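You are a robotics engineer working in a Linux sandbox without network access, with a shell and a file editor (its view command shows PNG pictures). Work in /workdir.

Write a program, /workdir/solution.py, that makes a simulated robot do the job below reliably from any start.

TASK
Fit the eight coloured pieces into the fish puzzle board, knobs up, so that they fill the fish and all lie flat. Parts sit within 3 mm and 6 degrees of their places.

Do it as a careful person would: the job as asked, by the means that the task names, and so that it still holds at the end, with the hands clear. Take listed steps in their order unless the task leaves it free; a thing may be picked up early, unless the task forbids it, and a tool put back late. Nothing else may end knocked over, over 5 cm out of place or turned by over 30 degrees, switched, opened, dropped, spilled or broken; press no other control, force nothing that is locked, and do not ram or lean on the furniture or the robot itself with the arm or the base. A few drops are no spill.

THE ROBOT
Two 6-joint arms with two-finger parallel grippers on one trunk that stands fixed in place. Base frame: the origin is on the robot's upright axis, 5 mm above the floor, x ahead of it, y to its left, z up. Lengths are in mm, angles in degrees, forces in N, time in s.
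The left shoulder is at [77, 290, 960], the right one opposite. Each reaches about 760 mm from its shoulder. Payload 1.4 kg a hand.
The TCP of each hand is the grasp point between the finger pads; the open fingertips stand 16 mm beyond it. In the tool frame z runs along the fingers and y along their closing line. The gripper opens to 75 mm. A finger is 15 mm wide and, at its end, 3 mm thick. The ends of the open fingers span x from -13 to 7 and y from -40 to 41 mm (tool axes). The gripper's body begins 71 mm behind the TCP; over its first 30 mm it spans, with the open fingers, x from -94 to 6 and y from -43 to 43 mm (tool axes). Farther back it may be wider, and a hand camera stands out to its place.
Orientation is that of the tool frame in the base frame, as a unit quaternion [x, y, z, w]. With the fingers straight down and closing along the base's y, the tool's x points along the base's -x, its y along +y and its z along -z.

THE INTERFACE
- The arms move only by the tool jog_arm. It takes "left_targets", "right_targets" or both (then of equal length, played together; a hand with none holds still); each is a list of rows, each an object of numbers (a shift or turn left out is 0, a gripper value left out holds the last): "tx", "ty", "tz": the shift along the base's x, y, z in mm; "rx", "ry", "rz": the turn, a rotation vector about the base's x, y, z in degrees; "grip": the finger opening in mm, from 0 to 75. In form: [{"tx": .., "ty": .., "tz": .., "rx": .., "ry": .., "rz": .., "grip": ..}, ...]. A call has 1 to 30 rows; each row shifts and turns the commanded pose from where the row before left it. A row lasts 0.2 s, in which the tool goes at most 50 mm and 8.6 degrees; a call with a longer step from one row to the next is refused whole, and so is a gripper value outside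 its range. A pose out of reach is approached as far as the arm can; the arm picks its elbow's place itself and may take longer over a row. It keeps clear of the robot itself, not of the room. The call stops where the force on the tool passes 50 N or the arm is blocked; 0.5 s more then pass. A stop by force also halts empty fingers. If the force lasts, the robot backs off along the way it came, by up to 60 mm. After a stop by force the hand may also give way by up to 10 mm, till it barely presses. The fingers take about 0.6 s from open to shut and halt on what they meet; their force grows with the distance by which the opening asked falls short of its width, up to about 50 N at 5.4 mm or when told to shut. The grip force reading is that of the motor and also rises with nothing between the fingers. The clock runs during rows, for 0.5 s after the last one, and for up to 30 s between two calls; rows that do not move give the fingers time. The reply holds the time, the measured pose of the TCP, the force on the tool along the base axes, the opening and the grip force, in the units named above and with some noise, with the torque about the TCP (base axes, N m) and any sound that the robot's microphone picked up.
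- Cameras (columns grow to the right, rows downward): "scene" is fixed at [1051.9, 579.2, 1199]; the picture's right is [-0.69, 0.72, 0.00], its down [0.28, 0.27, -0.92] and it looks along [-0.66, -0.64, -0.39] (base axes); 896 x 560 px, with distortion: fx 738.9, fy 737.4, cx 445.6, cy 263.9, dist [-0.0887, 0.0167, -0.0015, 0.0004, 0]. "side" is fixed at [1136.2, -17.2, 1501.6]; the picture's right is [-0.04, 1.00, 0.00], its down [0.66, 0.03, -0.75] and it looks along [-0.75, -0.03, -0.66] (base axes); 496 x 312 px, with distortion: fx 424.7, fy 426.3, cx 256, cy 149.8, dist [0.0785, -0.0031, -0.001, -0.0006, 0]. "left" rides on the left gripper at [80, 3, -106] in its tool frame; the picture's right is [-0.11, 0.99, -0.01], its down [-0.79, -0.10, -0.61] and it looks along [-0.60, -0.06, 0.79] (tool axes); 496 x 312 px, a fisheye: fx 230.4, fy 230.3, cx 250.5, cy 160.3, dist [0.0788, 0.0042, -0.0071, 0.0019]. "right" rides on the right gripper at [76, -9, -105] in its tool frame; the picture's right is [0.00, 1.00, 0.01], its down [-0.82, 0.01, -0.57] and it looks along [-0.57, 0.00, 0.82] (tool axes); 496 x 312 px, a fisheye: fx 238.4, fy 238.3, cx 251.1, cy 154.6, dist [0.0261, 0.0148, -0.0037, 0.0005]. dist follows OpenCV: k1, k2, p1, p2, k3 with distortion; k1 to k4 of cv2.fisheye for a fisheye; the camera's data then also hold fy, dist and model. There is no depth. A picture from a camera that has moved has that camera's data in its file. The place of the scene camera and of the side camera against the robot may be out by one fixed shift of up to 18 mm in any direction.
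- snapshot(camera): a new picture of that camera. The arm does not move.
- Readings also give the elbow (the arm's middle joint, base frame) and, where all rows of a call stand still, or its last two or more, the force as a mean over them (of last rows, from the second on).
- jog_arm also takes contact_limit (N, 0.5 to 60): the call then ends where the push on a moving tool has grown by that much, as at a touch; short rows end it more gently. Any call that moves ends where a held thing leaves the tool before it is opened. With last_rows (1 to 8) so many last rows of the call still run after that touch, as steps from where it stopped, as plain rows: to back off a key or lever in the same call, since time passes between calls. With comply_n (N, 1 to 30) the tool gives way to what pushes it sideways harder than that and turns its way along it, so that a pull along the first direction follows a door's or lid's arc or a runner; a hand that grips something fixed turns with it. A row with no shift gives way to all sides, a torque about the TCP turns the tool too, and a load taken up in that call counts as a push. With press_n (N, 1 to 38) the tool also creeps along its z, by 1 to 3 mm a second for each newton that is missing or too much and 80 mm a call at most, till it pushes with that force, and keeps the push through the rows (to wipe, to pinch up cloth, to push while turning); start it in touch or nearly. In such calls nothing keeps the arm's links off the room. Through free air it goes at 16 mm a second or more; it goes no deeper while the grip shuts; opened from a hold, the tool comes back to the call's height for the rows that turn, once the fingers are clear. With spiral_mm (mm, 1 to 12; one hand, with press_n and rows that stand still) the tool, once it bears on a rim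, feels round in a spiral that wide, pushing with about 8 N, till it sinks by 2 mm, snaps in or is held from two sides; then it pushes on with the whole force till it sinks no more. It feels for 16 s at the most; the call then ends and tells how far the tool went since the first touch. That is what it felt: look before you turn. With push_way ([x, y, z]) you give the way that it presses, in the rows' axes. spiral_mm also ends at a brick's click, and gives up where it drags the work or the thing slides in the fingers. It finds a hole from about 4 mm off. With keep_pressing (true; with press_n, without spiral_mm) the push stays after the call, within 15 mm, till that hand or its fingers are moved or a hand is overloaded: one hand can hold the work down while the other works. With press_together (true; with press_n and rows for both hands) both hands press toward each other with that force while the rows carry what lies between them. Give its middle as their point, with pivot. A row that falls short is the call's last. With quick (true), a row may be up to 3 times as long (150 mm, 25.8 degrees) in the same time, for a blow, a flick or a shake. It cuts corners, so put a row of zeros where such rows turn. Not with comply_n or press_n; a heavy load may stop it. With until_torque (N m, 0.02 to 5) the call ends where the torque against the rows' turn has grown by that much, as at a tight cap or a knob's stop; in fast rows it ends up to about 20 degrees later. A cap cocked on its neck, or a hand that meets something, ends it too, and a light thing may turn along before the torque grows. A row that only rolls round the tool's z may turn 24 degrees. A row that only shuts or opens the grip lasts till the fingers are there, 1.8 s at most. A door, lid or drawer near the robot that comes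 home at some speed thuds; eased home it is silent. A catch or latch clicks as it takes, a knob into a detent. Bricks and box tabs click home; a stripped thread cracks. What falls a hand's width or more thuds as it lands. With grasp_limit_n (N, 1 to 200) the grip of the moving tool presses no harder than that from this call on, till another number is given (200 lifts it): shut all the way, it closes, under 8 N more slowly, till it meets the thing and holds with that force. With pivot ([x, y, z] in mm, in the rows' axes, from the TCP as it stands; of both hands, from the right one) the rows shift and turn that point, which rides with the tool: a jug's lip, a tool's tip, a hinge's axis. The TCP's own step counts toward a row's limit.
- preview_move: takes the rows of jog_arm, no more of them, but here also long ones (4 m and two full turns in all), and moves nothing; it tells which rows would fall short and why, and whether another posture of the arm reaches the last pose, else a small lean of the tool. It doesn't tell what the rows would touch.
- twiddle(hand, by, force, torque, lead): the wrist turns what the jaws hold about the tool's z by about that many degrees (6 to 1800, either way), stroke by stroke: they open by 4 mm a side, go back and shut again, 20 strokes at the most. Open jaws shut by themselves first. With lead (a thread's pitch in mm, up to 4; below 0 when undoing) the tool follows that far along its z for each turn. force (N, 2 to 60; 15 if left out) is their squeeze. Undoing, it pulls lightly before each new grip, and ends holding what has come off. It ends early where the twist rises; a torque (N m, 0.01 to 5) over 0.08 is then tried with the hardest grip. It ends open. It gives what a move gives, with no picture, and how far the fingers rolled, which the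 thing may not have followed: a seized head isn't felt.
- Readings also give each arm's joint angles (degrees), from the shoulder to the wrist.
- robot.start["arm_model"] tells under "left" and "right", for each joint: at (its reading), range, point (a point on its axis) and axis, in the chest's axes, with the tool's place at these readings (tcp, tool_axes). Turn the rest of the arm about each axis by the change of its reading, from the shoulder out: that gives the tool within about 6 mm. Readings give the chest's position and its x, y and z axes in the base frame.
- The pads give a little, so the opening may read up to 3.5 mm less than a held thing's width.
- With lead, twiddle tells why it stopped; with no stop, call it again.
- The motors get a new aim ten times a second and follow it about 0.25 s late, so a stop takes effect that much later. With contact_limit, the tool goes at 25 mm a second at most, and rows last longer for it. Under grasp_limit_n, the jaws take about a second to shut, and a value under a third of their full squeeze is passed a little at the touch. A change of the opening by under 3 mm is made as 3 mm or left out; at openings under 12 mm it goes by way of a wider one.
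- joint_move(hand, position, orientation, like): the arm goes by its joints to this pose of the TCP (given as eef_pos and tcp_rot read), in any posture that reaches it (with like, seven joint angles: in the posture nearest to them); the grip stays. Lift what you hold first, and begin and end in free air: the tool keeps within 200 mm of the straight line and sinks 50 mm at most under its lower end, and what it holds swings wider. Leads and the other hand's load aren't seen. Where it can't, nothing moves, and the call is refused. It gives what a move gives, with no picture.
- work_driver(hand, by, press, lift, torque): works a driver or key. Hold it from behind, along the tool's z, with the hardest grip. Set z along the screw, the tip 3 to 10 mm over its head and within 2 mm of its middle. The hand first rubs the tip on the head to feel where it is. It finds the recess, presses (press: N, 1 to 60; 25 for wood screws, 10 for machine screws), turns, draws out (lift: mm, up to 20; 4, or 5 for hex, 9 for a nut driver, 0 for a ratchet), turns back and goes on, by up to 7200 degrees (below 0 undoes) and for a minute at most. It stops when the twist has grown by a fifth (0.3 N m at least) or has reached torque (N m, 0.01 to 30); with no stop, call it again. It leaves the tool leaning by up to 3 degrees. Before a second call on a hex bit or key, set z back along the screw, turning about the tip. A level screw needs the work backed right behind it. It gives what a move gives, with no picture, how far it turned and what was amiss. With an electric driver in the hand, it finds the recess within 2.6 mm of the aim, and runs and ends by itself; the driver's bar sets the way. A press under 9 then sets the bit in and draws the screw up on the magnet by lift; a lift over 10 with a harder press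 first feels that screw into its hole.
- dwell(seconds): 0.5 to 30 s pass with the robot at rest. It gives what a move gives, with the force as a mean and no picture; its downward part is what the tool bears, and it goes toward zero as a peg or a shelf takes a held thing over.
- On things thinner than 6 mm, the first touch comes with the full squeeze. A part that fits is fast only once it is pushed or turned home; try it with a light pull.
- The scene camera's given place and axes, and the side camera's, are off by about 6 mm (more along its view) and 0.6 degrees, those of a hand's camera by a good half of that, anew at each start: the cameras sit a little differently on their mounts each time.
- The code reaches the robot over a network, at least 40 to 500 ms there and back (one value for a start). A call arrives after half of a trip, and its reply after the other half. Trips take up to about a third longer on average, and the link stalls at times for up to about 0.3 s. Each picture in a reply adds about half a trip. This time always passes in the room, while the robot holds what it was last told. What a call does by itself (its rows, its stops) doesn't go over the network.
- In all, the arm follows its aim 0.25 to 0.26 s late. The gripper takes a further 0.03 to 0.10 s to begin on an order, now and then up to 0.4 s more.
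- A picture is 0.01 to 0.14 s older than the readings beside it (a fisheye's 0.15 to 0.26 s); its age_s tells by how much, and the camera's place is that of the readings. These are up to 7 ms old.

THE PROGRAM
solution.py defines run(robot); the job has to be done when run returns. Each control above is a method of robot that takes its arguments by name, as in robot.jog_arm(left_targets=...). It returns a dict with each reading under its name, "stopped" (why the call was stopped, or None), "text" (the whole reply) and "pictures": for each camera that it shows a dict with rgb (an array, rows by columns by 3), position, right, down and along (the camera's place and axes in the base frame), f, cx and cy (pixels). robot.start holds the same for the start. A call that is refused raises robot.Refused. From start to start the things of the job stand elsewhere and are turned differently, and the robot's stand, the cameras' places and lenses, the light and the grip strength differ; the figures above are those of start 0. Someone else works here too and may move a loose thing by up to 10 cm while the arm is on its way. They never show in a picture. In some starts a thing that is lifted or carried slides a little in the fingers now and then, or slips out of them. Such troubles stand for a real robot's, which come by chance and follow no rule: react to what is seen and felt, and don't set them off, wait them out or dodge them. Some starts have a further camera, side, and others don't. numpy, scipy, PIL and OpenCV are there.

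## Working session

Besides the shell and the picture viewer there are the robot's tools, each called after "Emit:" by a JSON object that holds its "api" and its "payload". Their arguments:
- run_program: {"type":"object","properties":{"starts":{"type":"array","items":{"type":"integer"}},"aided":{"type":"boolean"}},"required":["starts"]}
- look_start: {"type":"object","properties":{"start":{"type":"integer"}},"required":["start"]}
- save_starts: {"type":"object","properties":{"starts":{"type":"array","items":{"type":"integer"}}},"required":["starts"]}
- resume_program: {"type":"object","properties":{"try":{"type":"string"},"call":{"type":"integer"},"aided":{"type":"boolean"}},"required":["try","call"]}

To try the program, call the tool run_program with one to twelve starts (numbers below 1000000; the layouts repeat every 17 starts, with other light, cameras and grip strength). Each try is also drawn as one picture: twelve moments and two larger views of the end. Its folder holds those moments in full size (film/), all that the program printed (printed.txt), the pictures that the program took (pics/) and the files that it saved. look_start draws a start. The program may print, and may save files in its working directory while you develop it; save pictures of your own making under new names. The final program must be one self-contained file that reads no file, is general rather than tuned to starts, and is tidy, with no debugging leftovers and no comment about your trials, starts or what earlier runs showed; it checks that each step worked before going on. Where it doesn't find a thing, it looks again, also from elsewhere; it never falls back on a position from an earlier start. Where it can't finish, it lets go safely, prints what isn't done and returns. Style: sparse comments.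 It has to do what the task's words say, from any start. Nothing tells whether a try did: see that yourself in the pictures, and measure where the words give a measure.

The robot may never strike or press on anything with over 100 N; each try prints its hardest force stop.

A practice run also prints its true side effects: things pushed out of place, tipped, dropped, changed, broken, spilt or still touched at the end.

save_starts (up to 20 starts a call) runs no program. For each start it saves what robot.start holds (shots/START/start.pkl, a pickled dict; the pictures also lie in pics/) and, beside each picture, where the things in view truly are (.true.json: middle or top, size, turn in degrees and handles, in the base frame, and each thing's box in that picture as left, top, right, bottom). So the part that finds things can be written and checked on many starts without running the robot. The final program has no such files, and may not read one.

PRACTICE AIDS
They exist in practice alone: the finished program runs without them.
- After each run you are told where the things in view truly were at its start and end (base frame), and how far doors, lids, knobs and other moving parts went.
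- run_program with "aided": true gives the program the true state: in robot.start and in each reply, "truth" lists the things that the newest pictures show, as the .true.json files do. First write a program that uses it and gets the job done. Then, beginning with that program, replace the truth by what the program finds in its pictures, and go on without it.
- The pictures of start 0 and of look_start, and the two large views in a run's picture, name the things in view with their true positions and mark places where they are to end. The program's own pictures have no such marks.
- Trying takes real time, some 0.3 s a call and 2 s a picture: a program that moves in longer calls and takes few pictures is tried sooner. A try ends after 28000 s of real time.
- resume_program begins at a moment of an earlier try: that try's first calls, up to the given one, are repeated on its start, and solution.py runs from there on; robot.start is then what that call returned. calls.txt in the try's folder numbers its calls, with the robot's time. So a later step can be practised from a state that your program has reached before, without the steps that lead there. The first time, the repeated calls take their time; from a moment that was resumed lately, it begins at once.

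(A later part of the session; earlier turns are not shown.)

```bash
cd /workdir && python3 -c "
import json,glob,pickle
for s in range(17):
    T={}
    for f in glob.glob(f'shots/{s}/pics/*.true.json'):
        for t in json.load(open(f))['things']: T[t['name']]=t
    d=pickle.load(open(f'shots/{s}/start.pkl','rb'))
    print('==',s,list(d['pictures']),d['left_eef_pos'],d['right_eef_pos'], d['pictures']['scene']['position'], d['pictures']['side']['position'] if 'side' in d['pictures'] else None)
    for n,t in T.items():
        print('   ',n,t['centre'],t.get('size'),t.get('yaw'),t.get('tilt'),t.get('foot_top_z'), [k for k in t if k not in('name','centre','size','yaw','tilt','foot_top_z','box')])
"

```

```text
== 0 ['scene', 'right', 'left', 'side'] [307.8, 123.5, 998.6] [302.3, -135.5, 964.6] [1051.9  579.2 1199. ] [1136.2  -17.2 1501.6]
    fish puzzle board [557.0, -109.0, 756.0] [267.0, 183.0, 21.0] -92.0 0 [745.0, 766.0] []
    yellow puzzle piece [578.0, -299.0, 759.0] [46.0, 82.0, 28.0] 102.0 0 [745.0, 773.0] []
    teal puzzle piece [366.0, 190.0, 759.0] [67.0, 47.0, 28.0] 99.0 0 [745.0, 773.0] []
    white puzzle piece [460.0, -390.0, 759.0] [58.0, 66.0, 28.0] -103.0 0 [745.0, 773.0] []
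    orange puzzle piece [400.0, -216.0, 759.0] [55.0, 98.0, 28.0] 137.0 0 [745.0, 773.0] []
    blue puzzle piece [595.0, -397.0, 759.0] [61.0, 86.0, 28.0] 28.0 0 [745.0, 773.0] []
    red puzzle piece [403.0, -3.0, 759.0] [59.0, 95.0, 28.0] 174.0 0 [745.0, 773.0] []
    green puzzle piece [441.0, 158.0, 759.0] [102.0, 43.0, 28.0] -64.0 0 [745.0, 773.0] []
    purple puzzle piece [518.0, 373.0, 759.0] [79.0, 43.0, 28.0] 160.0 0 [745.0, 773.0] []
    flat table carton first short flap [651.0, 200.0, 814.0] None None None None ['handles', 'moves', 'axis', 'pivot', 'now', 'shut_open']
    flat table carton back long flap [635.0, 274.0, 818.0] None None None None ['handles', 'moves', 'axis', 'pivot', 'now', 'shut_open']
    flat table carton front long flap [687.0, 267.0, 818.0] None None None None ['handles', 'moves', 'axis', 'pivot', 'now', 'shut_open']
== 1 ['scene', 'right', 'left', 'side'] [319.7, 94.5, 974.6] [245.4, -480.1, 1020.4] [ 714.2 -972.9 1086. ] [1136.8   50.3 1489.6]
    fish puzzle board [497.0, -185.0, 766.0] [279.0, 192.0, 22.0] -75.0 0 [755.0, 777.0] []
    yellow puzzle piece [339.0, -226.0, 770.0] [48.0, 86.0, 29.0] -47.0 0 [755.0, 784.0] []
    teal puzzle piece [459.0, 176.0, 770.0] [70.0, 49.0, 29.0] 24.0 0 [755.0, 784.0] []
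    white puzzle piece [484.0, -475.0, 770.0] [60.0, 69.0, 29.0] 1.0 0 [755.0, 784.0] []
    orange puzzle piece [453.0, 41.0, 770.0] [57.0, 103.0, 29.0] -168.0 0 [755.0, 784.0] []
    blue puzzle piece [590.0, -488.0, 770.0] [64.0, 90.0, 29.0] 99.0 0 [755.0, 784.0] []
    red puzzle piece [407.0, -400.0, 770.0] [62.0, 99.0, 29.0] 93.0 0 [755.0, 784.0] []
    green puzzle piece [604.0, 24.0, 770.0] [107.0, 45.0, 29.0] -171.0 0 [755.0, 784.0] []
    purple puzzle piece [521.0, 275.0, 770.0] [83.0, 45.0, 29.0] 17.0 0 [755.0, 784.0] []
    flat table carton first short flap [639.0, 128.0, 820.0] None None None None ['handles', 'moves', 'axis', 'pivot', 'now', 'shut_open']
    flat table carton back long flap [628.0, 199.0, 825.0] None None None None ['handles', 'moves', 'axis', 'pivot', 'now', 'shut_open']
    flat table carton front long flap [676.0, 189.0, 825.0] None None None None ['handles', 'moves', 'axis', 'pivot', 'now', 'shut_open']
    flat table carton [652.0, 194.0, 787.0] [181.0, 95.0, 63.0] 79.0 0 [755.0, 818.0] []
    flat table carton second short flap [665.0, 260.0, 820.0] None None None None ['handles', 'moves', 'axis', 'pivot', 'now', 'shut_open']
== 2 ['scene', 'right', 'left', 'side'] [268.8, 46.3, 993.2] [280.3, -178.5, 1025.5] [1079.4  324.3 1196.1] [ 976.7  624.9 1779.6]
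    fish puzzle board [407.0, -74.0, 752.0] [303.0, 208.0, 24.0] -85.0 0 [740.0, 764.0] []
    yellow puzzle piece [237.0, 371.0, 756.0] [52.0, 93.0, 31.0] -113.0 0 [740.0, 772.0] []
    teal puzzle piece [255.0, 225.0, 756.0] [76.0, 53.0, 31.0] 169.0 0 [741.0, 772.0] []
    white puzzle piece [362.0, 402.0, 756.0] [65.0, 75.0, 31.0] 9.0 0 [741.0, 772.0] []
    orange puzzle piece [272.0, 134.0, 756.0] [62.0, 111.0, 31.0] -100.0 0 [741.0, 772.0] []
    blue puzzle piece [452.0, -361.0, 756.0] [70.0, 98.0, 31.0] 45.0 0 [741.0, 772.0] []
    red puzzle piece [227.0, -126.0, 756.0] [67.0, 107.0, 31.0] -1.0 0 [741.0, 772.0] []
    green puzzle piece [433.0, -276.0, 756.0] [116.0, 49.0, 31.0] 24.0 0 [741.0, 772.0] []
    purple puzzle piece [290.0, -355.0, 756.0] [90.0, 49.0, 31.0] 136.0 0 [741.0, 772.0] []
    flat table carton first short flap [491.0, 234.0, 807.0] None None None None ['handles', 'moves', 'axis', 'pivot', 'now', 'shut_open']
    flat table carton back long flap [473.0, 306.0, 812.0] None None None None ['handles', 'moves', 'axis', 'pivot', 'now', 'shut_open']
    flat table carton front long flap [523.0, 300.0, 812.0] None None None None ['handles', 'moves', 'axis', 'pivot', 'now', 'shut_open']
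    flat table carton [498.0, 303.0, 773.0] [185.0, 98.0, 64.0] 84.0 0 [740.0, 805.0] []
    flat table carton second short flap [505.0, 372.0, 807.0] None None None None ['handles', 'moves', 'axis', 'pivot', 'now', 'shut_open']
== 3 ['scene', 'right', 'left', 'side'] [264.3, 57.3, 962.9] [332.5, -214.4, 989.8] [1453.8 -568.9 1391.9] [ 889.3 -401.2 1614. ]
    fish puzzle board [526.0, -156.0, 754.0] [287.0, 197.0, 23.0] -95.0 0 [742.0, 765.0] []
    yellow puzzle piece [568.0, 72.0, 757.0] [49.0, 88.0, 30.0] -159.0 0 [742.0, 772.0] []
    teal puzzle piece [371.0, -87.0, 757.0] [72.0, 50.0, 30.0] 58.0 0 [742.0, 772.0] []
    white puzzle piece [572.0, -445.0, 757.0] [62.0, 71.0, 30.0] 123.0 0 [742.0, 772.0] []
    orange puzzle piece [448.0, 226.0, 757.0] [59.0, 106.0, 30.0] -74.0 0 [742.0, 772.0] []
    blue puzzle piece [416.0, -462.0, 757.0] [66.0, 93.0, 30.0] -110.0 0 [742.0, 772.0] []
    red puzzle piece [416.0, -359.0, 757.0] [64.0, 102.0, 30.0] 76.0 0 [742.0, 772.0] []
    green puzzle piece [606.0, -345.0, 757.0] [110.0, 46.0, 30.0] 13.0 0 [742.0, 772.0] []
    purple puzzle piece [468.0, 82.0, 757.0] [85.0, 46.0, 30.0] 118.0 0 [742.0, 772.0] []
    flat table carton first short flap [658.0, 150.0, 808.0] None None None None ['handles', 'moves', 'axis', 'pivot', 'now', 'shut_open']
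    flat table carton back long flap [644.0, 221.0, 813.0] None None None None ['handles', 'moves', 'axis', 'pivot', 'now', 'shut_open']
== 4 ['scene', 'right', 'left', 'side'] [303.4, 394.5, 965.6] [313.1, -239.9, 1004.3] [ 848.2  571.7 1300.1] [ 978.7 -373.2 1433.5]
    fish puzzle board [365.0, -179.0, 758.0] [293.0, 201.0, 23.0] -7.0 0 [747.0, 770.0] []
    yellow puzzle piece [224.0, -419.0, 762.0] [50.0, 90.0, 30.0] -85.0 0 [747.0, 777.0] []
    teal puzzle piece [408.0, 164.0, 762.0] [74.0, 52.0, 30.0] 6.0 0 [747.0, 777.0] []
    white puzzle piece [442.0, -421.0, 762.0] [63.0, 72.0, 30.0] 69.0 0 [747.0, 777.0] []
    orange puzzle piece [396.0, 311.0, 762.0] [60.0, 108.0, 30.0] -72.0 0 [747.0, 777.0] []
    blue puzzle piece [317.0, 49.0, 762.0] [67.0, 95.0, 30.0] -79.0 0 [747.0, 777.0] []
    red puzzle piece [250.0, -345.0, 762.0] [65.0, 104.0, 30.0] 89.0 0 [747.0, 777.0] []
    green puzzle piece [508.0, 26.0, 762.0] [112.0, 47.0, 30.0] 101.0 0 [747.0, 777.0] []
    purple puzzle piece [327.0, -449.0, 762.0] [87.0, 47.0, 30.0] -126.0 0 [747.0, 777.0] []
    tall table carton first short flap [618.0, 444.0, 881.0] None None None None ['handles', 'moves', 'axis', 'pivot', 'now', 'shut_open']
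    flat table carton back long flap [541.0, 205.0, 815.0] None None None None ['handles', 'moves', 'axis', 'pivot', 'now', 'shut_open']
    flat table carton second short flap [584.0, 260.0, 810.0] None None None None ['handles', 'moves', 'axis', 'pivot', 'now', 'shut_open']
    tall table carton back long flap [646.0, 487.0, 886.0] None None None None ['handles', 'moves', 'axis', 'pivot', 'now', 'shut_open']
    tall table carton front long flap [667.0, 430.0, 886.0] None None None None ['handles', 'moves', 'axis', 'pivot', 'now', 'shut_open']
    flat table carton front long flap [587.0, 190.0, 815.0] None None None None ['handles', 'moves', 'axis', 'pivot', 'now', 'shut_open']
    flat table carton [564.0, 197.0, 778.0] [176.0, 93.0, 61.0] 72.0 0 [747.0, 808.0] []
== 5 ['scene', 'right', 'left', 'side'] [294.4, 153.8, 1017.2] [265.3, -457.2, 968.7] [1136.9 -536.9 1126.4] [1312.5 -254.9 1793.5]
    fish puzzle board [497.0, -62.0, 761.0] [276.0, 189.0, 22.0] 173.0 0 [751.0, 772.0] []
    yellow puzzle piece [549.0, -408.0, 765.0] [47.0, 85.0, 29.0] -1.0 0 [751.0, 779.0] []
    teal puzzle piece [419.0, 135.0, 765.0] [69.0, 49.0, 29.0] 21.0 0 [751.0, 779.0] []
    white puzzle piece [550.0, 397.0, 765.0] [60.0, 68.0, 29.0] -54.0 0 [751.0, 779.0] []
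    orange puzzle piece [379.0, -301.0, 765.0] [57.0, 102.0, 29.0] -124.0 0 [751.0, 779.0] []
    blue puzzle piece [448.0, -409.0, 765.0] [63.0, 89.0, 29.0] -106.0 0 [751.0, 779.0] []
    red puzzle piece [569.0, 87.0, 765.0] [61.0, 98.0, 29.0] 106.0 0 [751.0, 779.0] []
    green puzzle piece [530.0, -264.0, 765.0] [105.0, 45.0, 29.0] 177.0 0 [751.0, 779.0] []
    purple puzzle piece [426.0, 280.0, 765.0] [82.0, 45.0, 29.0] 28.0 0 [751.0, 779.0] []
    flat table carton first short flap [670.0, 175.0, 815.0] None None None None ['handles', 'moves', 'axis', 'pivot', 'now', 'shut_open']
    flat table carton back long flap [665.0, 245.0, 819.0] None None None None ['handles', 'moves', 'axis', 'pivot', 'now', 'shut_open']
== 6 ['scene', 'right', 'left', 'side'] [299.8, 397.1, 971.1] [279.1, -277.7, 1019.3] [ 988.8  533.6 1144.5] [1030.1 -215.9 1391.2]
    fish puzzle board [428.0, -14.0, 763.0] [292.0, 200.0, 23.0] -81.0 0 [752.0, 775.0] []
    yellow puzzle piece [472.0, -328.0, 767.0] [50.0, 90.0, 30.0] -34.0 0 [752.0, 782.0] []
    teal puzzle piece [353.0, -345.0, 767.0] [73.0, 51.0, 30.0] -45.0 0 [752.0, 782.0] []
    white puzzle piece [374.0, 383.0, 767.0] [63.0, 72.0, 30.0] -143.0 0 [752.0, 782.0] []
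    orange puzzle piece [240.0, 142.0, 767.0] [60.0, 107.0, 30.0] -9.0 0 [752.0, 782.0] []
    blue puzzle piece [392.0, 217.0, 767.0] [67.0, 94.0, 30.0] -169.0 0 [752.0, 782.0] []
    red puzzle piece [359.0, -229.0, 767.0] [65.0, 104.0, 30.0] 87.0 0 [752.0, 782.0] []
    green puzzle piece [270.0, 310.0, 767.0] [112.0, 47.0, 30.0] -166.0 0 [752.0, 782.0] []
    purple puzzle piece [462.0, -221.0, 767.0] [87.0, 47.0, 30.0] -165.0 0 [752.0, 782.0] []
    flat table carton back long flap [493.0, 357.0, 823.0] None None None None ['handles', 'moves', 'axis', 'pivot', 'now', 'shut_open']
    flat table carton second short flap [525.0, 422.0, 818.0] None None None None ['handles', 'moves', 'axis', 'pivot', 'now', 'shut_open']
    flat table carton first short flap [511.0, 285.0, 818.0] None None None None ['handles', 'moves', 'axis', 'pivot', 'now', 'shut_open']
    flat table carton front long flap [543.0, 351.0, 823.0] None None None None ['handles', 'moves', 'axis', 'pivot', 'now', 'shut_open']
    flat table carton [518.0, 354.0, 784.0] [184.0, 97.0, 64.0] 84.0 0 [752.0, 816.0] []
    tall table carton first short flap [563.0, 576.0, 900.0] None None None None ['handles', 'moves', 'axis', 'pivot', 'now', 'shut_open']
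    tall table carton back long flap [537.0, 627.0, 904.0] None None None None ['handles', 'moves', 'axis', 'pivot', 'now', 'shut_open']
== 7 ['scene', 'right', 'left', 'side'] [311.1, 370.3, 958.0] [178.1, -526.6, 1005.9] [1278.7 -134.4 1258.2] [  268.6 -1202.4  1617.9]
    fish puzzle board [497.0, -185.0, 752.0] [288.0, 197.0, 23.0] -76.0 0 [741.0, 763.0] []
    yellow puzzle piece [516.0, -392.0, 755.0] [49.0, 88.0, 30.0] 97.0 0 [740.0, 770.0] []
    teal puzzle piece [352.0, 106.0, 755.0] [72.0, 51.0, 30.0] -43.0 0 [740.0, 770.0] []
    white puzzle piece [371.0, -518.0, 755.0] [62.0, 71.0, 30.0] 172.0 0 [740.0, 770.0] []
    orange puzzle piece [385.0, 11.0, 755.0] [59.0, 106.0, 30.0] 83.0 0 [740.0, 770.0] []
    blue puzzle piece [450.0, 231.0, 755.0] [66.0, 93.0, 30.0] -51.0 0 [740.0, 770.0] []
    red puzzle piece [388.0, -427.0, 755.0] [64.0, 102.0, 30.0] 21.0 0 [740.0, 770.0] []
    green puzzle piece [502.0, 89.0, 755.0] [110.0, 46.0, 30.0] -113.0 0 [740.0, 770.0] []
    purple puzzle piece [586.0, -507.0, 755.0] [85.0, 46.0, 30.0] 11.0 0 [740.0, 770.0] []
    tall table carton back long flap [678.0, 428.0, 886.0] None None None None ['handles', 'moves', 'axis', 'pivot', 'now', 'shut_open']
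    flat table carton back long flap [604.0, 174.0, 813.0] None None None None ['handles', 'moves', 'axis', 'pivot', 'now', 'shut_open']
    flat table carton second short flap [642.0, 239.0, 808.0] None None None None ['handles', 'moves', 'axis', 'pivot', 'now', 'shut_open']
    tall table carton first short flap [706.0, 382.0, 881.0] None None None None ['handles', 'moves', 'axis', 'pivot', 'now', 'shut_open']
    flat table carton [629.0, 170.0, 773.0] [188.0, 99.0, 65.0] 80.0 0 [740.0, 806.0] []
    flat table carton front long flap [655.0, 165.0, 813.0] None None None None ['handles', 'moves', 'axis', 'pivot', 'now', 'shut_open']
    tall table carton [710.0, 425.0, 810.0] [146.0, 122.0, 139.0] 85.0 0 [740.0, 879.0] []
== 8 ['scene', 'right', 'left', 'side'] [270.3, 31.9, 963.4] [349.6, -269.2, 961.0] [1042.7  531.6 1154.9] [1088.8  121.8 1970.5]
    fish puzzle board [431.0, -149.0, 752.0] [297.0, 203.0, 23.0] -6.0 0 [741.0, 764.0] []
    yellow puzzle piece [330.0, -431.0, 756.0] [51.0, 91.0, 31.0] 108.0 0 [741.0, 772.0] []
    teal puzzle piece [361.0, 46.0, 756.0] [75.0, 52.0, 31.0] -37.0 0 [741.0, 772.0] []
    white puzzle piece [367.0, 177.0, 756.0] [64.0, 73.0, 31.0] 158.0 0 [741.0, 772.0] []
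    orange puzzle piece [463.0, -331.0, 756.0] [61.0, 109.0, 31.0] -9.0 0 [741.0, 772.0] []
    blue puzzle piece [502.0, -457.0, 756.0] [68.0, 96.0, 31.0] 64.0 0 [741.0, 772.0] []
    red puzzle piece [334.0, -333.0, 756.0] [66.0, 105.0, 31.0] 76.0 0 [741.0, 772.0] []
    green puzzle piece [474.0, 159.0, 756.0] [113.0, 48.0, 31.0] -62.0 0 [741.0, 772.0] []
    purple puzzle piece [374.0, 305.0, 756.0] [88.0, 48.0, 31.0] 63.0 0 [741.0, 772.0] []
    flat table carton first short flap [615.0, 147.0, 806.0] None None None None ['handles', 'moves', 'axis', 'pivot', 'now', 'shut_open']
    flat table carton back long flap [613.0, 219.0, 810.0] None None None None ['handles', 'moves', 'axis', 'pivot', 'now', 'shut_open']
    carving wrapped in paper [700.0, -228.0, 756.0] [114.0, 47.0, 31.0] 167.0 0 [741.0, 772.0] []
    pale pink wrapping sheet [711.0, -376.0, 754.0] None None None None ['corners', 'top_z', 'own_corners', 'lies_open']
    flat table carton front long flap [660.0, 203.0, 810.0] None None None None ['handles', 'moves', 'axis', 'pivot', 'now', 'shut_open']
    flat table carton [637.0, 211.0, 772.0] [181.0, 95.0, 63.0] 71.0 0 [741.0, 804.0] []
== 9 ['scene', 'right', 'left', 'side'] [304.9, 385.5, 969.0] [283.3, -278.5, 1029.6] [1416.9 -623.  1448.9] [1173.4  118.5 1409.4]
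    fish puzzle board [549.0, -202.0, 762.0] [269.0, 184.0, 21.0] -89.0 0 [752.0, 773.0] []
    yellow puzzle piece [468.0, 340.0, 766.0] [46.0, 83.0, 28.0] 180.0 0 [752.0, 780.0] []
    teal puzzle piece [408.0, -41.0, 766.0] [68.0, 47.0, 28.0] -34.0 0 [752.0, 780.0] []
    white puzzle piece [413.0, 43.0, 766.0] [58.0, 66.0, 28.0] -1.0 0 [752.0, 780.0] []
    orange puzzle piece [537.0, 18.0, 766.0] [55.0, 99.0, 28.0] 71.0 0 [752.0, 780.0] []
    blue puzzle piece [441.0, -444.0, 766.0] [62.0, 87.0, 28.0] 147.0 0 [752.0, 780.0] []
    red puzzle piece [392.0, -278.0, 766.0] [60.0, 95.0, 28.0] 5.0 0 [752.0, 780.0] []
    green puzzle piece [494.0, 139.0, 766.0] [103.0, 43.0, 28.0] -147.0 0 [752.0, 780.0] []
    purple puzzle piece [619.0, -412.0, 766.0] [80.0, 43.0, 28.0] 94.0 0 [752.0, 780.0] []
    tall table carton back long flap [733.0, 407.0, 900.0] None None None None ['handles', 'moves', 'axis', 'pivot', 'now', 'shut_open']
    tall table carton first short flap [741.0, 353.0, 895.0] None None None None ['handles', 'moves', 'axis', 'pivot', 'now', 'shut_open']
    flat table carton back long flap [671.0, 186.0, 820.0] None None None None ['handles', 'moves', 'axis', 'pivot', 'now', 'shut_open']
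== 10 ['scene', 'right', 'left', 'side'] [315.8, 99.6, 968.1] [263.4, -463.7, 965.9] [1067.8 -632.2 1126.7] [ 790.   388.3 1681.2]
    fish puzzle board [458.0, -154.0, 758.0] [262.0, 180.0, 21.0] 16.0 0 [748.0, 768.0] []
    yellow puzzle piece [578.0, -340.0, 761.0] [45.0, 81.0, 27.0] 112.0 0 [748.0, 775.0] []
    teal puzzle piece [368.0, 172.0, 761.0] [66.0, 46.0, 27.0] 167.0 0 [748.0, 775.0] []
    white puzzle piece [552.0, -427.0, 761.0] [57.0, 65.0, 27.0] 157.0 0 [748.0, 775.0] []
    orange puzzle piece [425.0, 397.0, 761.0] [54.0, 96.0, 27.0] -43.0 0 [748.0, 775.0] []
    blue puzzle piece [417.0, -429.0, 761.0] [60.0, 85.0, 27.0] 147.0 0 [748.0, 775.0] []
    red puzzle piece [376.0, -354.0, 761.0] [58.0, 93.0, 27.0] 109.0 0 [748.0, 775.0] []
    green puzzle piece [562.0, 81.0, 761.0] [100.0, 42.0, 27.0] 17.0 0 [748.0, 775.0] []
    purple puzzle piece [426.0, 96.0, 761.0] [78.0, 42.0, 27.0] -14.0 0 [748.0, 775.0] []
    flat table carton first short flap [595.0, 173.0, 815.0] None None None None ['handles', 'moves', 'axis', 'pivot', 'now', 'shut_open']
    flat table carton back long flap [579.0, 246.0, 820.0] None None None None ['handles', 'moves', 'axis', 'pivot', 'now', 'shut_open']
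    flat table carton front long flap [630.0, 239.0, 820.0] None None None None ['handles', 'moves', 'axis', 'pivot', 'now', 'shut_open']
    flat table carton [605.0, 242.0, 780.0] [187.0, 99.0, 65.0] 82.0 0 [748.0, 813.0] []
    flat table carton second short flap [614.0, 312.0, 815.0] None None None None ['handles', 'moves', 'axis', 'pivot', 'now', 'shut_open']
    tall table carton first short flap [618.0, 404.0, 883.0] None None None None ['handles', 'moves', 'axis', 'pivot', 'now', 'shut_open']
    dark red pen [671.0, 245.0, 754.0] [96.0, 12.0, 13.0] 82.0 9 [747.0, 761.0] []
== 11 ['scene', 'right', 'left', 'side'] [292.6, 157.5, 978.8] [270.1, -453.6, 1016.3] [1253.1  -64.7 1257.2] [ 532.4 -786.2 1413.5]
    fish puzzle board [469.0, -118.0, 769.0] [267.0, 183.0, 21.0] 4.0 0 [759.0, 780.0] []
    yellow puzzle piece [521.0, -393.0, 773.0] [46.0, 82.0, 28.0] 48.0 0 [759.0, 787.0] []
    teal puzzle piece [377.0, 178.0, 773.0] [67.0, 47.0, 28.0] 173.0 0 [759.0, 787.0] []
    white puzzle piece [418.0, -409.0, 773.0] [58.0, 66.0, 28.0] -39.0 0 [759.0, 787.0] []
    orange puzzle piece [389.0, 38.0, 773.0] [55.0, 98.0, 28.0] 108.0 0 [759.0, 787.0] []
    blue puzzle piece [540.0, -307.0, 773.0] [61.0, 86.0, 28.0] -91.0 0 [759.0, 787.0] []
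    red puzzle piece [368.0, -312.0, 773.0] [59.0, 95.0, 28.0] 75.0 0 [759.0, 787.0] []
    green puzzle piece [590.0, 59.0, 773.0] [102.0, 43.0, 28.0] -40.0 0 [759.0, 787.0] []
    purple puzzle piece [422.0, 432.0, 773.0] [79.0, 43.0, 28.0] 8.0 0 [759.0, 787.0] []
    flat table carton first short flap [617.0, 211.0, 822.0] None None None None ['handles', 'moves', 'axis', 'pivot', 'now', 'shut_open']
    flat table carton back long flap [607.0, 280.0, 827.0] None None None None ['handles', 'moves', 'axis', 'pivot', 'now', 'shut_open']
    flat table carton front long flap [654.0, 271.0, 827.0] None None None None ['handles', 'moves', 'axis', 'pivot', 'now', 'shut_open']
    flat table carton [630.0, 276.0, 790.0] [176.0, 93.0, 61.0] 78.0 0 [759.0, 820.0] []
    flat table carton second short flap [644.0, 340.0, 822.0] None None None None ['handles', 'moves', 'axis', 'pivot', 'now', 'shut_open']
== 12 ['scene', 'right', 'left', 'side'] [270.6, -7.0, 970.6] [262.5, -296.7, 966.2] [ 963.2  493.1 1198.7] [ 772.9 -746.2 1368.2]
    fish puzzle board [527.0, -152.0, 759.0] [259.0, 178.0, 20.0] -85.0 0 [749.0, 769.0] []
    yellow puzzle piece [380.0, 198.0, 762.0] [45.0, 80.0, 27.0] 128.0 0 [749.0, 776.0] []
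    teal puzzle piece [420.0, -351.0, 762.0] [65.0, 46.0, 27.0] 82.0 0 [749.0, 776.0] []
    white puzzle piece [506.0, 276.0, 762.0] [56.0, 64.0, 27.0] 24.0 0 [749.0, 776.0] []
    orange puzzle piece [355.0, 47.0, 762.0] [53.0, 95.0, 27.0] 13.0 0 [749.0, 776.0] []
    blue puzzle piece [556.0, -356.0, 762.0] [60.0, 84.0, 27.0] 76.0 0 [749.0, 776.0] []
    red puzzle piece [456.0, 94.0, 762.0] [58.0, 92.0, 27.0] 33.0 0 [749.0, 776.0] []
    green puzzle piece [390.0, -135.0, 762.0] [99.0, 42.0, 27.0] -105.0 0 [749.0, 776.0] []
    purple puzzle piece [459.0, -463.0, 762.0] [77.0, 42.0, 27.0] -166.0 0 [749.0, 776.0] []
    flat table carton first short flap [633.0, 159.0, 814.0] None None None None ['handles', 'moves', 'axis', 'pivot', 'now', 'shut_open']
    flat table carton back long flap [615.0, 228.0, 818.0] None None None None ['handles', 'moves', 'axis', 'pivot', 'now', 'shut_open']
== 13 ['scene', 'right', 'left', 'side'] [309.4, 115.6, 975.7] [265.9, -454.6, 972.0] [ 989.4  442.3 1248.1] [1099.4 -132.8 1383.3]
    fish puzzle board [437.0, -128.0, 766.0] [300.0, 206.0, 24.0] -81.0 0 [754.0, 778.0] []
    yellow puzzle piece [269.0, -149.0, 770.0] [51.0, 92.0, 31.0] -58.0 0 [754.0, 785.0] []
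    teal puzzle piece [404.0, 302.0, 770.0] [75.0, 53.0, 31.0] -47.0 0 [754.0, 785.0] []
    white puzzle piece [292.0, -450.0, 770.0] [65.0, 74.0, 31.0] 15.0 0 [754.0, 785.0] []
    orange puzzle piece [330.0, 106.0, 770.0] [61.0, 110.0, 31.0] 73.0 0 [754.0, 785.0] []
    blue puzzle piece [483.0, -359.0, 770.0] [69.0, 97.0, 31.0] -129.0 0 [754.0, 785.0] []
    red puzzle piece [274.0, 289.0, 770.0] [67.0, 106.0, 31.0] 74.0 0 [754.0, 785.0] []
    green puzzle piece [386.0, 168.0, 770.0] [115.0, 48.0, 31.0] 2.0 0 [754.0, 785.0] []
    purple puzzle piece [331.0, -358.0, 770.0] [89.0, 48.0, 31.0] -59.0 0 [754.0, 785.0] []
    flat table carton first short flap [526.0, 170.0, 822.0] None None None None ['handles', 'moves', 'axis', 'pivot', 'now', 'shut_open']
    flat table carton back long flap [511.0, 243.0, 826.0] None None None None ['handles', 'moves', 'axis', 'pivot', 'now', 'shut_open']
    flat table carton front long flap [562.0, 236.0, 826.0] None None None None ['handles', 'moves', 'axis', 'pivot', 'now', 'shut_open']
    flat table carton [536.0, 240.0, 787.0] [188.0, 99.0, 65.0] 82.0 0 [754.0, 819.0] []
    flat table carton second short flap [547.0, 309.0, 822.0] None None None None ['handles', 'moves', 'axis', 'pivot', 'now', 'shut_open']
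    dark red pen [603.0, 242.0, 760.0] [105.0, 13.0, 13.0] 82.0 8 [753.0, 768.0] []
== 14 ['scene', 'right', 'left', 'side'] [269.4, 43.5, 980.6] [292.7, -157.8, 1001.4] [1110.5  363.3 1083.6] [ 710.2 -430.8 1653.4]
    fish puzzle board [354.0, -141.0, 770.0] [296.0, 203.0, 23.0] 7.0 0 [758.0, 782.0] []
    yellow puzzle piece [310.0, 173.0, 774.0] [51.0, 91.0, 31.0] 73.0 0 [758.0, 789.0] []
    teal puzzle piece [417.0, 366.0, 774.0] [74.0, 52.0, 31.0] 161.0 0 [758.0, 789.0] []
    white puzzle piece [303.0, -307.0, 774.0] [64.0, 73.0, 31.0] 44.0 0 [758.0, 789.0] []
    orange puzzle piece [439.0, -295.0, 774.0] [61.0, 109.0, 31.0] -108.0 0 [758.0, 789.0] []
    blue puzzle piece [416.0, -393.0, 774.0] [68.0, 96.0, 31.0] 133.0 0 [758.0, 789.0] []
    red puzzle piece [285.0, -399.0, 774.0] [66.0, 105.0, 31.0] 95.0 0 [758.0, 789.0] []
    green puzzle piece [426.0, 64.0, 774.0] [113.0, 48.0, 31.0] 76.0 0 [758.0, 789.0] []
    purple puzzle piece [312.0, 282.0, 774.0] [88.0, 48.0, 31.0] -145.0 0 [758.0, 789.0] []
    flat table carton first short flap [525.0, 184.0, 826.0] None None None None ['handles', 'moves', 'axis', 'pivot', 'now', 'shut_open']
    flat table carton back long flap [516.0, 258.0, 831.0] None None None None ['handles', 'moves', 'axis', 'pivot', 'now', 'shut_open']
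    flat table carton front long flap [566.0, 246.0, 831.0] None None None None ['handles', 'moves', 'axis', 'pivot', 'now', 'shut_open']
    flat table carton [541.0, 252.0, 791.0] [188.0, 99.0, 65.0] 77.0 0 [758.0, 824.0] []
    carving wrapped in paper [648.0, -178.0, 773.0] [114.0, 47.0, 30.0] 173.0 0 [758.0, 789.0] []
    flat table carton second short flap [557.0, 320.0, 826.0] None None None None ['handles', 'moves', 'axis', 'pivot', 'now', 'shut_open']
    dark red pen [610.0, 248.0, 765.0] [96.0, 12.0, 13.0] 77.0 9 [757.0, 772.0] []
== 15 ['scene', 'right', 'left', 'side'] [266.6, 63.2, 1011.6] [274.8, -187.3, 1019.0] [ 849.4  724.  1190.4] [1177.6 -347.5 1473.3]
    fish puzzle board [540.0, -268.0, 752.0] [291.0, 199.0, 23.0] 101.0 0 [740.0, 763.0] []
    yellow puzzle piece [452.0, 240.0, 755.0] [50.0, 89.0, 30.0] 57.0 0 [740.0, 771.0] []
    teal puzzle piece [571.0, 4.0, 755.0] [73.0, 51.0, 30.0] 117.0 0 [740.0, 771.0] []
    white puzzle piece [409.0, -475.0, 755.0] [63.0, 72.0, 30.0] -147.0 0 [740.0, 771.0] []
    orange puzzle piece [371.0, 64.0, 755.0] [60.0, 107.0, 30.0] 145.0 0 [740.0, 771.0] []
    blue puzzle piece [655.0, -488.0, 755.0] [67.0, 94.0, 30.0] 123.0 0 [740.0, 771.0] []
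    red puzzle piece [371.0, -113.0, 755.0] [65.0, 103.0, 30.0] 175.0 0 [740.0, 771.0] []
    green puzzle piece [522.0, -493.0, 755.0] [111.0, 47.0, 30.0] 140.0 0 [740.0, 771.0] []
    purple puzzle piece [351.0, 301.0, 755.0] [86.0, 47.0, 30.0] 52.0 0 [740.0, 771.0] []
    flat table carton first short flap [607.0, 124.0, 805.0] None None None None ['handles', 'moves', 'axis', 'pivot', 'now', 'shut_open']
    flat table carton back long flap [590.0, 192.0, 809.0] None None None None ['handles', 'moves', 'axis', 'pivot', 'now', 'shut_open']
    flat table carton front long flap [638.0, 187.0, 809.0] None None None None ['handles', 'moves', 'axis', 'pivot', 'now', 'shut_open']
    flat table carton [614.0, 190.0, 771.0] [178.0, 94.0, 62.0] 84.0 0 [740.0, 802.0] []
== 16 ['scene', 'right', 'left', 'side'] [298.1, 397.7, 970.2] [312.3, -299.1, 970.9] [1301.1 -370.7 1082.7] [1040.3   47.  1653.8]
    fish puzzle board [563.0, -115.0, 763.0] [296.0, 203.0, 23.0] -82.0 0 [752.0, 775.0] []
    yellow puzzle piece [646.0, -432.0, 767.0] [51.0, 91.0, 31.0] -3.0 0 [752.0, 782.0] []
    teal puzzle piece [392.0, -50.0, 767.0] [74.0, 52.0, 31.0] 12.0 0 [752.0, 782.0] []
    white puzzle piece [406.0, -182.0, 767.0] [64.0, 73.0, 31.0] -164.0 0 [752.0, 782.0] []
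    orange puzzle piece [475.0, -434.0, 767.0] [61.0, 109.0, 31.0] -38.0 0 [752.0, 782.0] []
    blue puzzle piece [526.0, 164.0, 767.0] [68.0, 96.0, 31.0] 173.0 0 [752.0, 782.0] []
    red puzzle piece [387.0, 134.0, 767.0] [66.0, 105.0, 31.0] 106.0 0 [752.0, 782.0] []
    green puzzle piece [396.0, 258.0, 767.0] [113.0, 48.0, 31.0] -32.0 0 [752.0, 782.0] []
    purple puzzle piece [605.0, -320.0, 767.0] [88.0, 48.0, 31.0] 175.0 0 [752.0, 782.0] []
    tall table carton back long flap [628.0, 476.0, 906.0] None None None None ['handles', 'moves', 'axis', 'pivot', 'now', 'shut_open']
    tall table carton first short flap [666.0, 433.0, 901.0] None None None None ['handles', 'moves', 'axis', 'pivot', 'now', 'shut_open']
    flat table carton back long flap [616.0, 237.0, 824.0] None None None None ['handles', 'moves', 'axis', 'pivot', 'now', 'shut_open']
    flat table carton second short flap [648.0, 305.0, 819.0] None None None None ['handles', 'moves', 'axis', 'pivot', 'now', 'shut_open']
    tall table carton [661.0, 480.0, 825.0] [156.0, 130.0, 147.0] 96.0 0 [752.0, 899.0] []
    tall table carton front long flap [695.0, 483.0, 906.0] None None None None ['handles', 'moves', 'axis', 'pivot', 'now', 'shut_open']
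    flat table carton [641.0, 235.0, 784.0] [187.0, 98.0, 65.0] 85.0 0 [752.0, 816.0] []
```

```bash
cd /workdir && mkdir -p my && python3 -c "
from PIL import Image
for k,rng in enumerate([range(0,6),range(6,12),range(12,17)]):
    M=Image.new('RGB',(896*2,560*3))
    for i,s in enumerate(rng):
        M.paste(Image.open(f'shots/{s}/pics/000_scene.png'),((i%2)*896,(i//2)*560))
    M.save(f'my/scenes{k}.png')
"

```

```text
(no output)
```

View /workdir/my/scenes0.png

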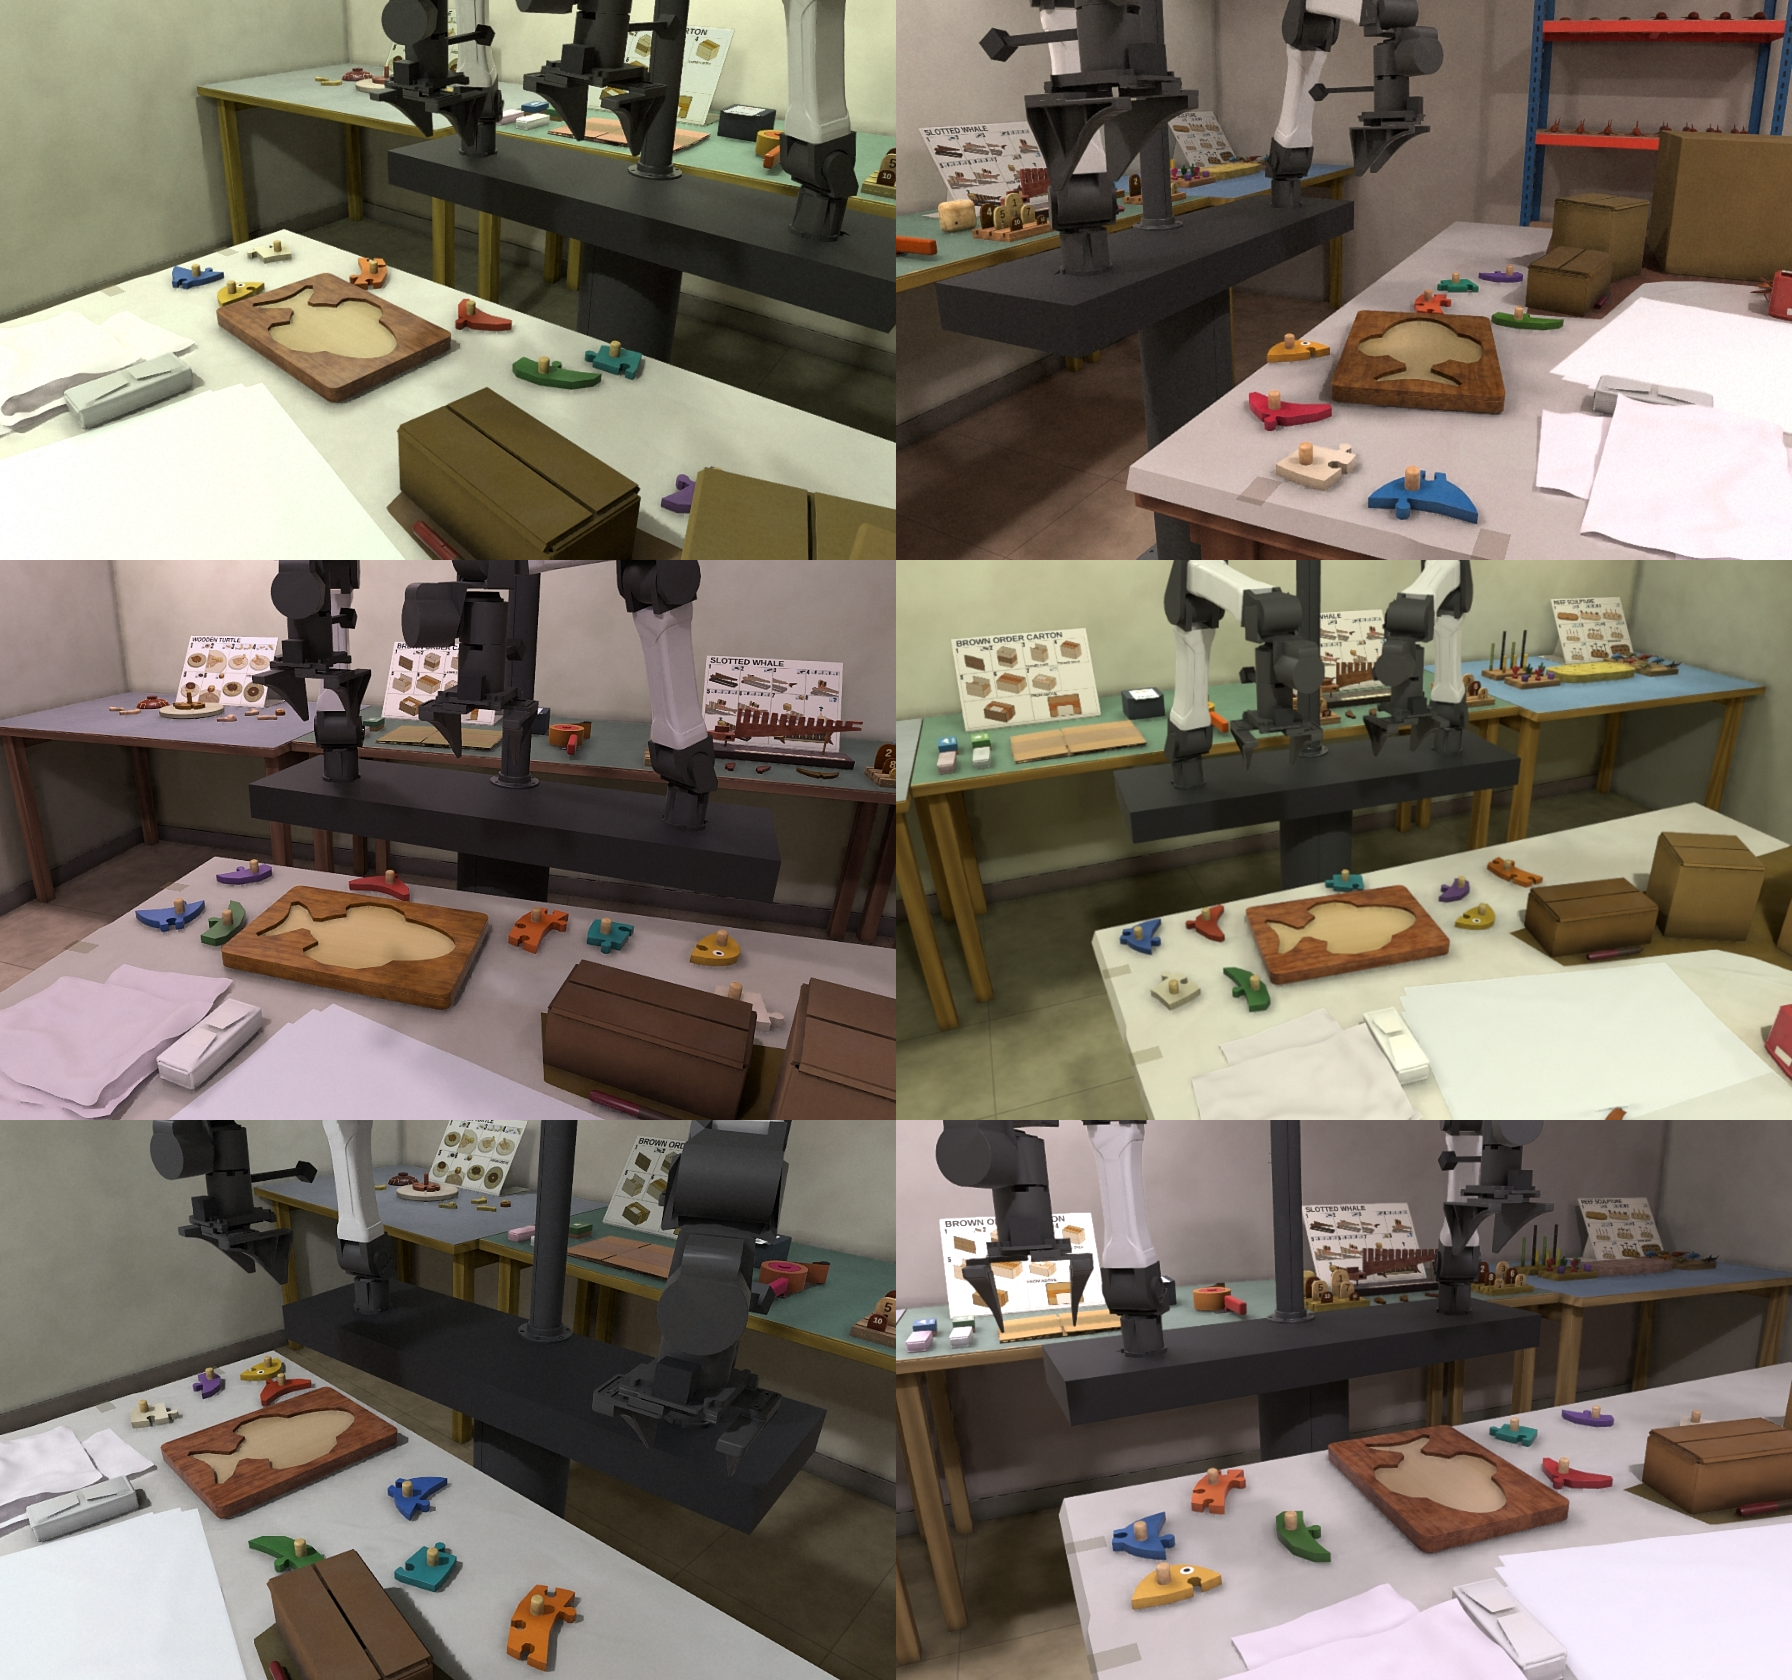

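View /workdir/runs/002_start1/pics/000_scene.png

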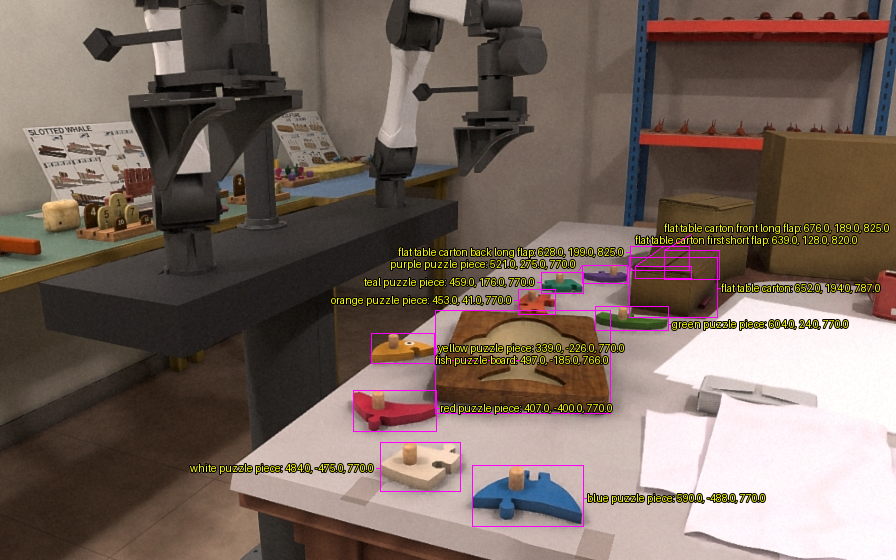

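```bash
cd /workdir && python3 -c "
from PIL import Image
M=Image.new('RGB',(496*4,312*4))
for i,s in enumerate(range(8)):
    M.paste(Image.open(f'shots/{s}/pics/000_right.png'),((i%2)*992,(i//2)*312))
    M.paste(Image.open(f'shots/{s}/pics/000_left.png'),((i%2)*992+496,(i//2)*312))
M.save(f'my/hands0.png')
"

```

```text
(no output)
```

View /workdir/my/hands0.png

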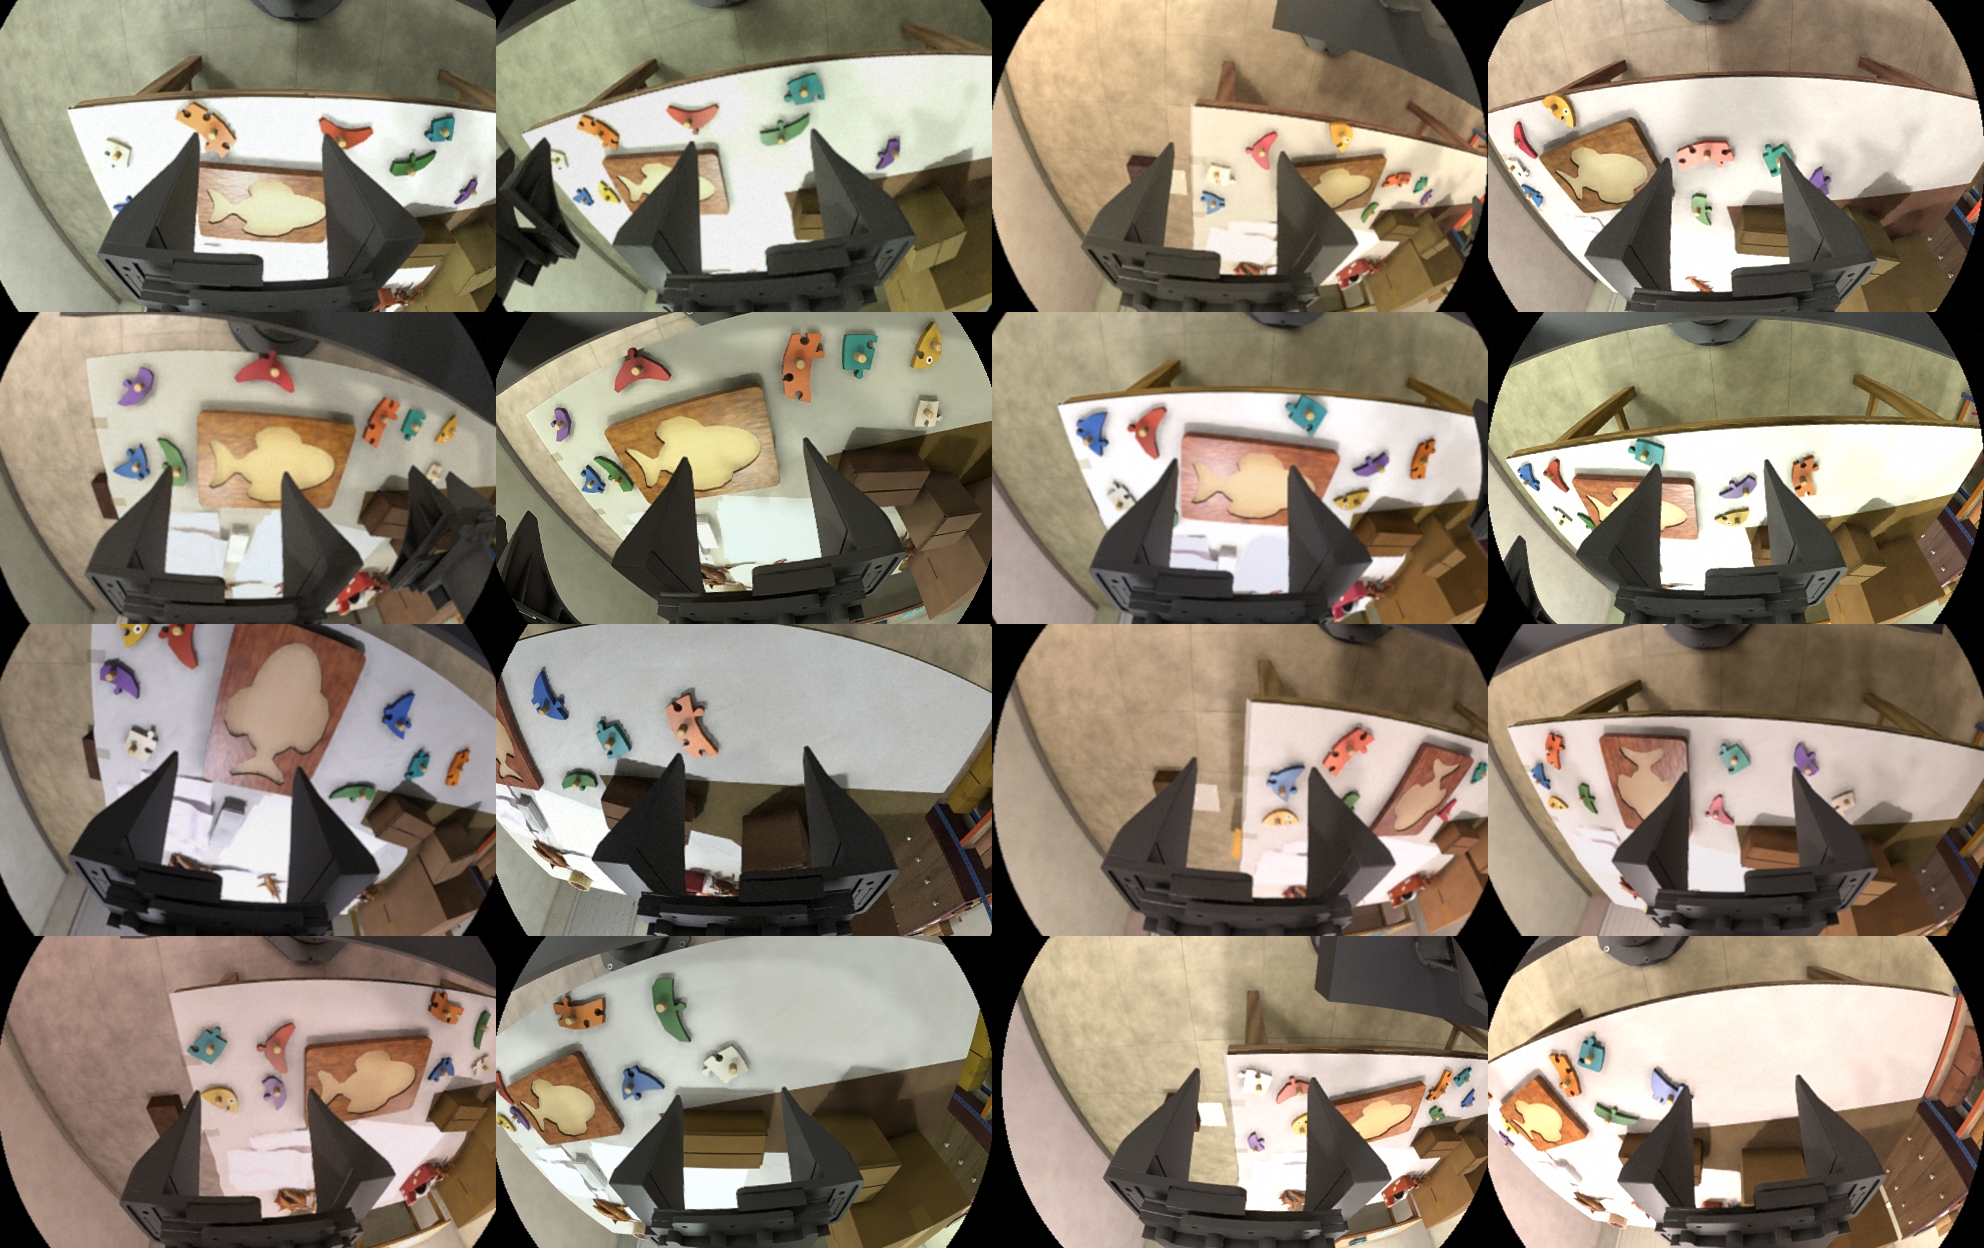

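```bash
cd /workdir && cat > solution.py <<'EOF'
import numpy as np, time, os, sys, pickle
def run(robot):
    s=robot.start
    print(os.getcwd(), sys.path, os.listdir('.'), os.path.exists('/workdir/shots'))
    print([a for a in dir(robot) if not a.startswith('_')])
    print(s.keys()); print(s['truth'])
    T={t['name']:t for t in s['truth']} if isinstance(s['truth'],list) else None
    p=np.array(s['right_eef_pos']); goal=np.array([480,-74,900.])
    d=(goal-p)/8
    t=time.time()
    print(robot.preview_move(right_targets=[dict(tx=400.,ty=0,tz=-250.)]))
    r=robot.jog_arm(right_targets=[dict(tx=d[0],ty=d[1],tz=d[2])]*8, left_targets=[dict(ty=30.)]*8)
    print(time.time()-t, r.keys(), r['pictures'].keys(), r['text'])
    t=time.time()
    r=robot.snapshot(camera='right')
    print(time.time()-t, r.keys(), r['pictures'].keys(), r['text'])
    print(r.get('truth'))
    r=robot.jog_arm(right_targets=[dict(tx=1.)])
    print(r['text'])
    r=robot.dwell(seconds=0.5)
    print(r['text'])
EOF
```

```text
(no output)
```

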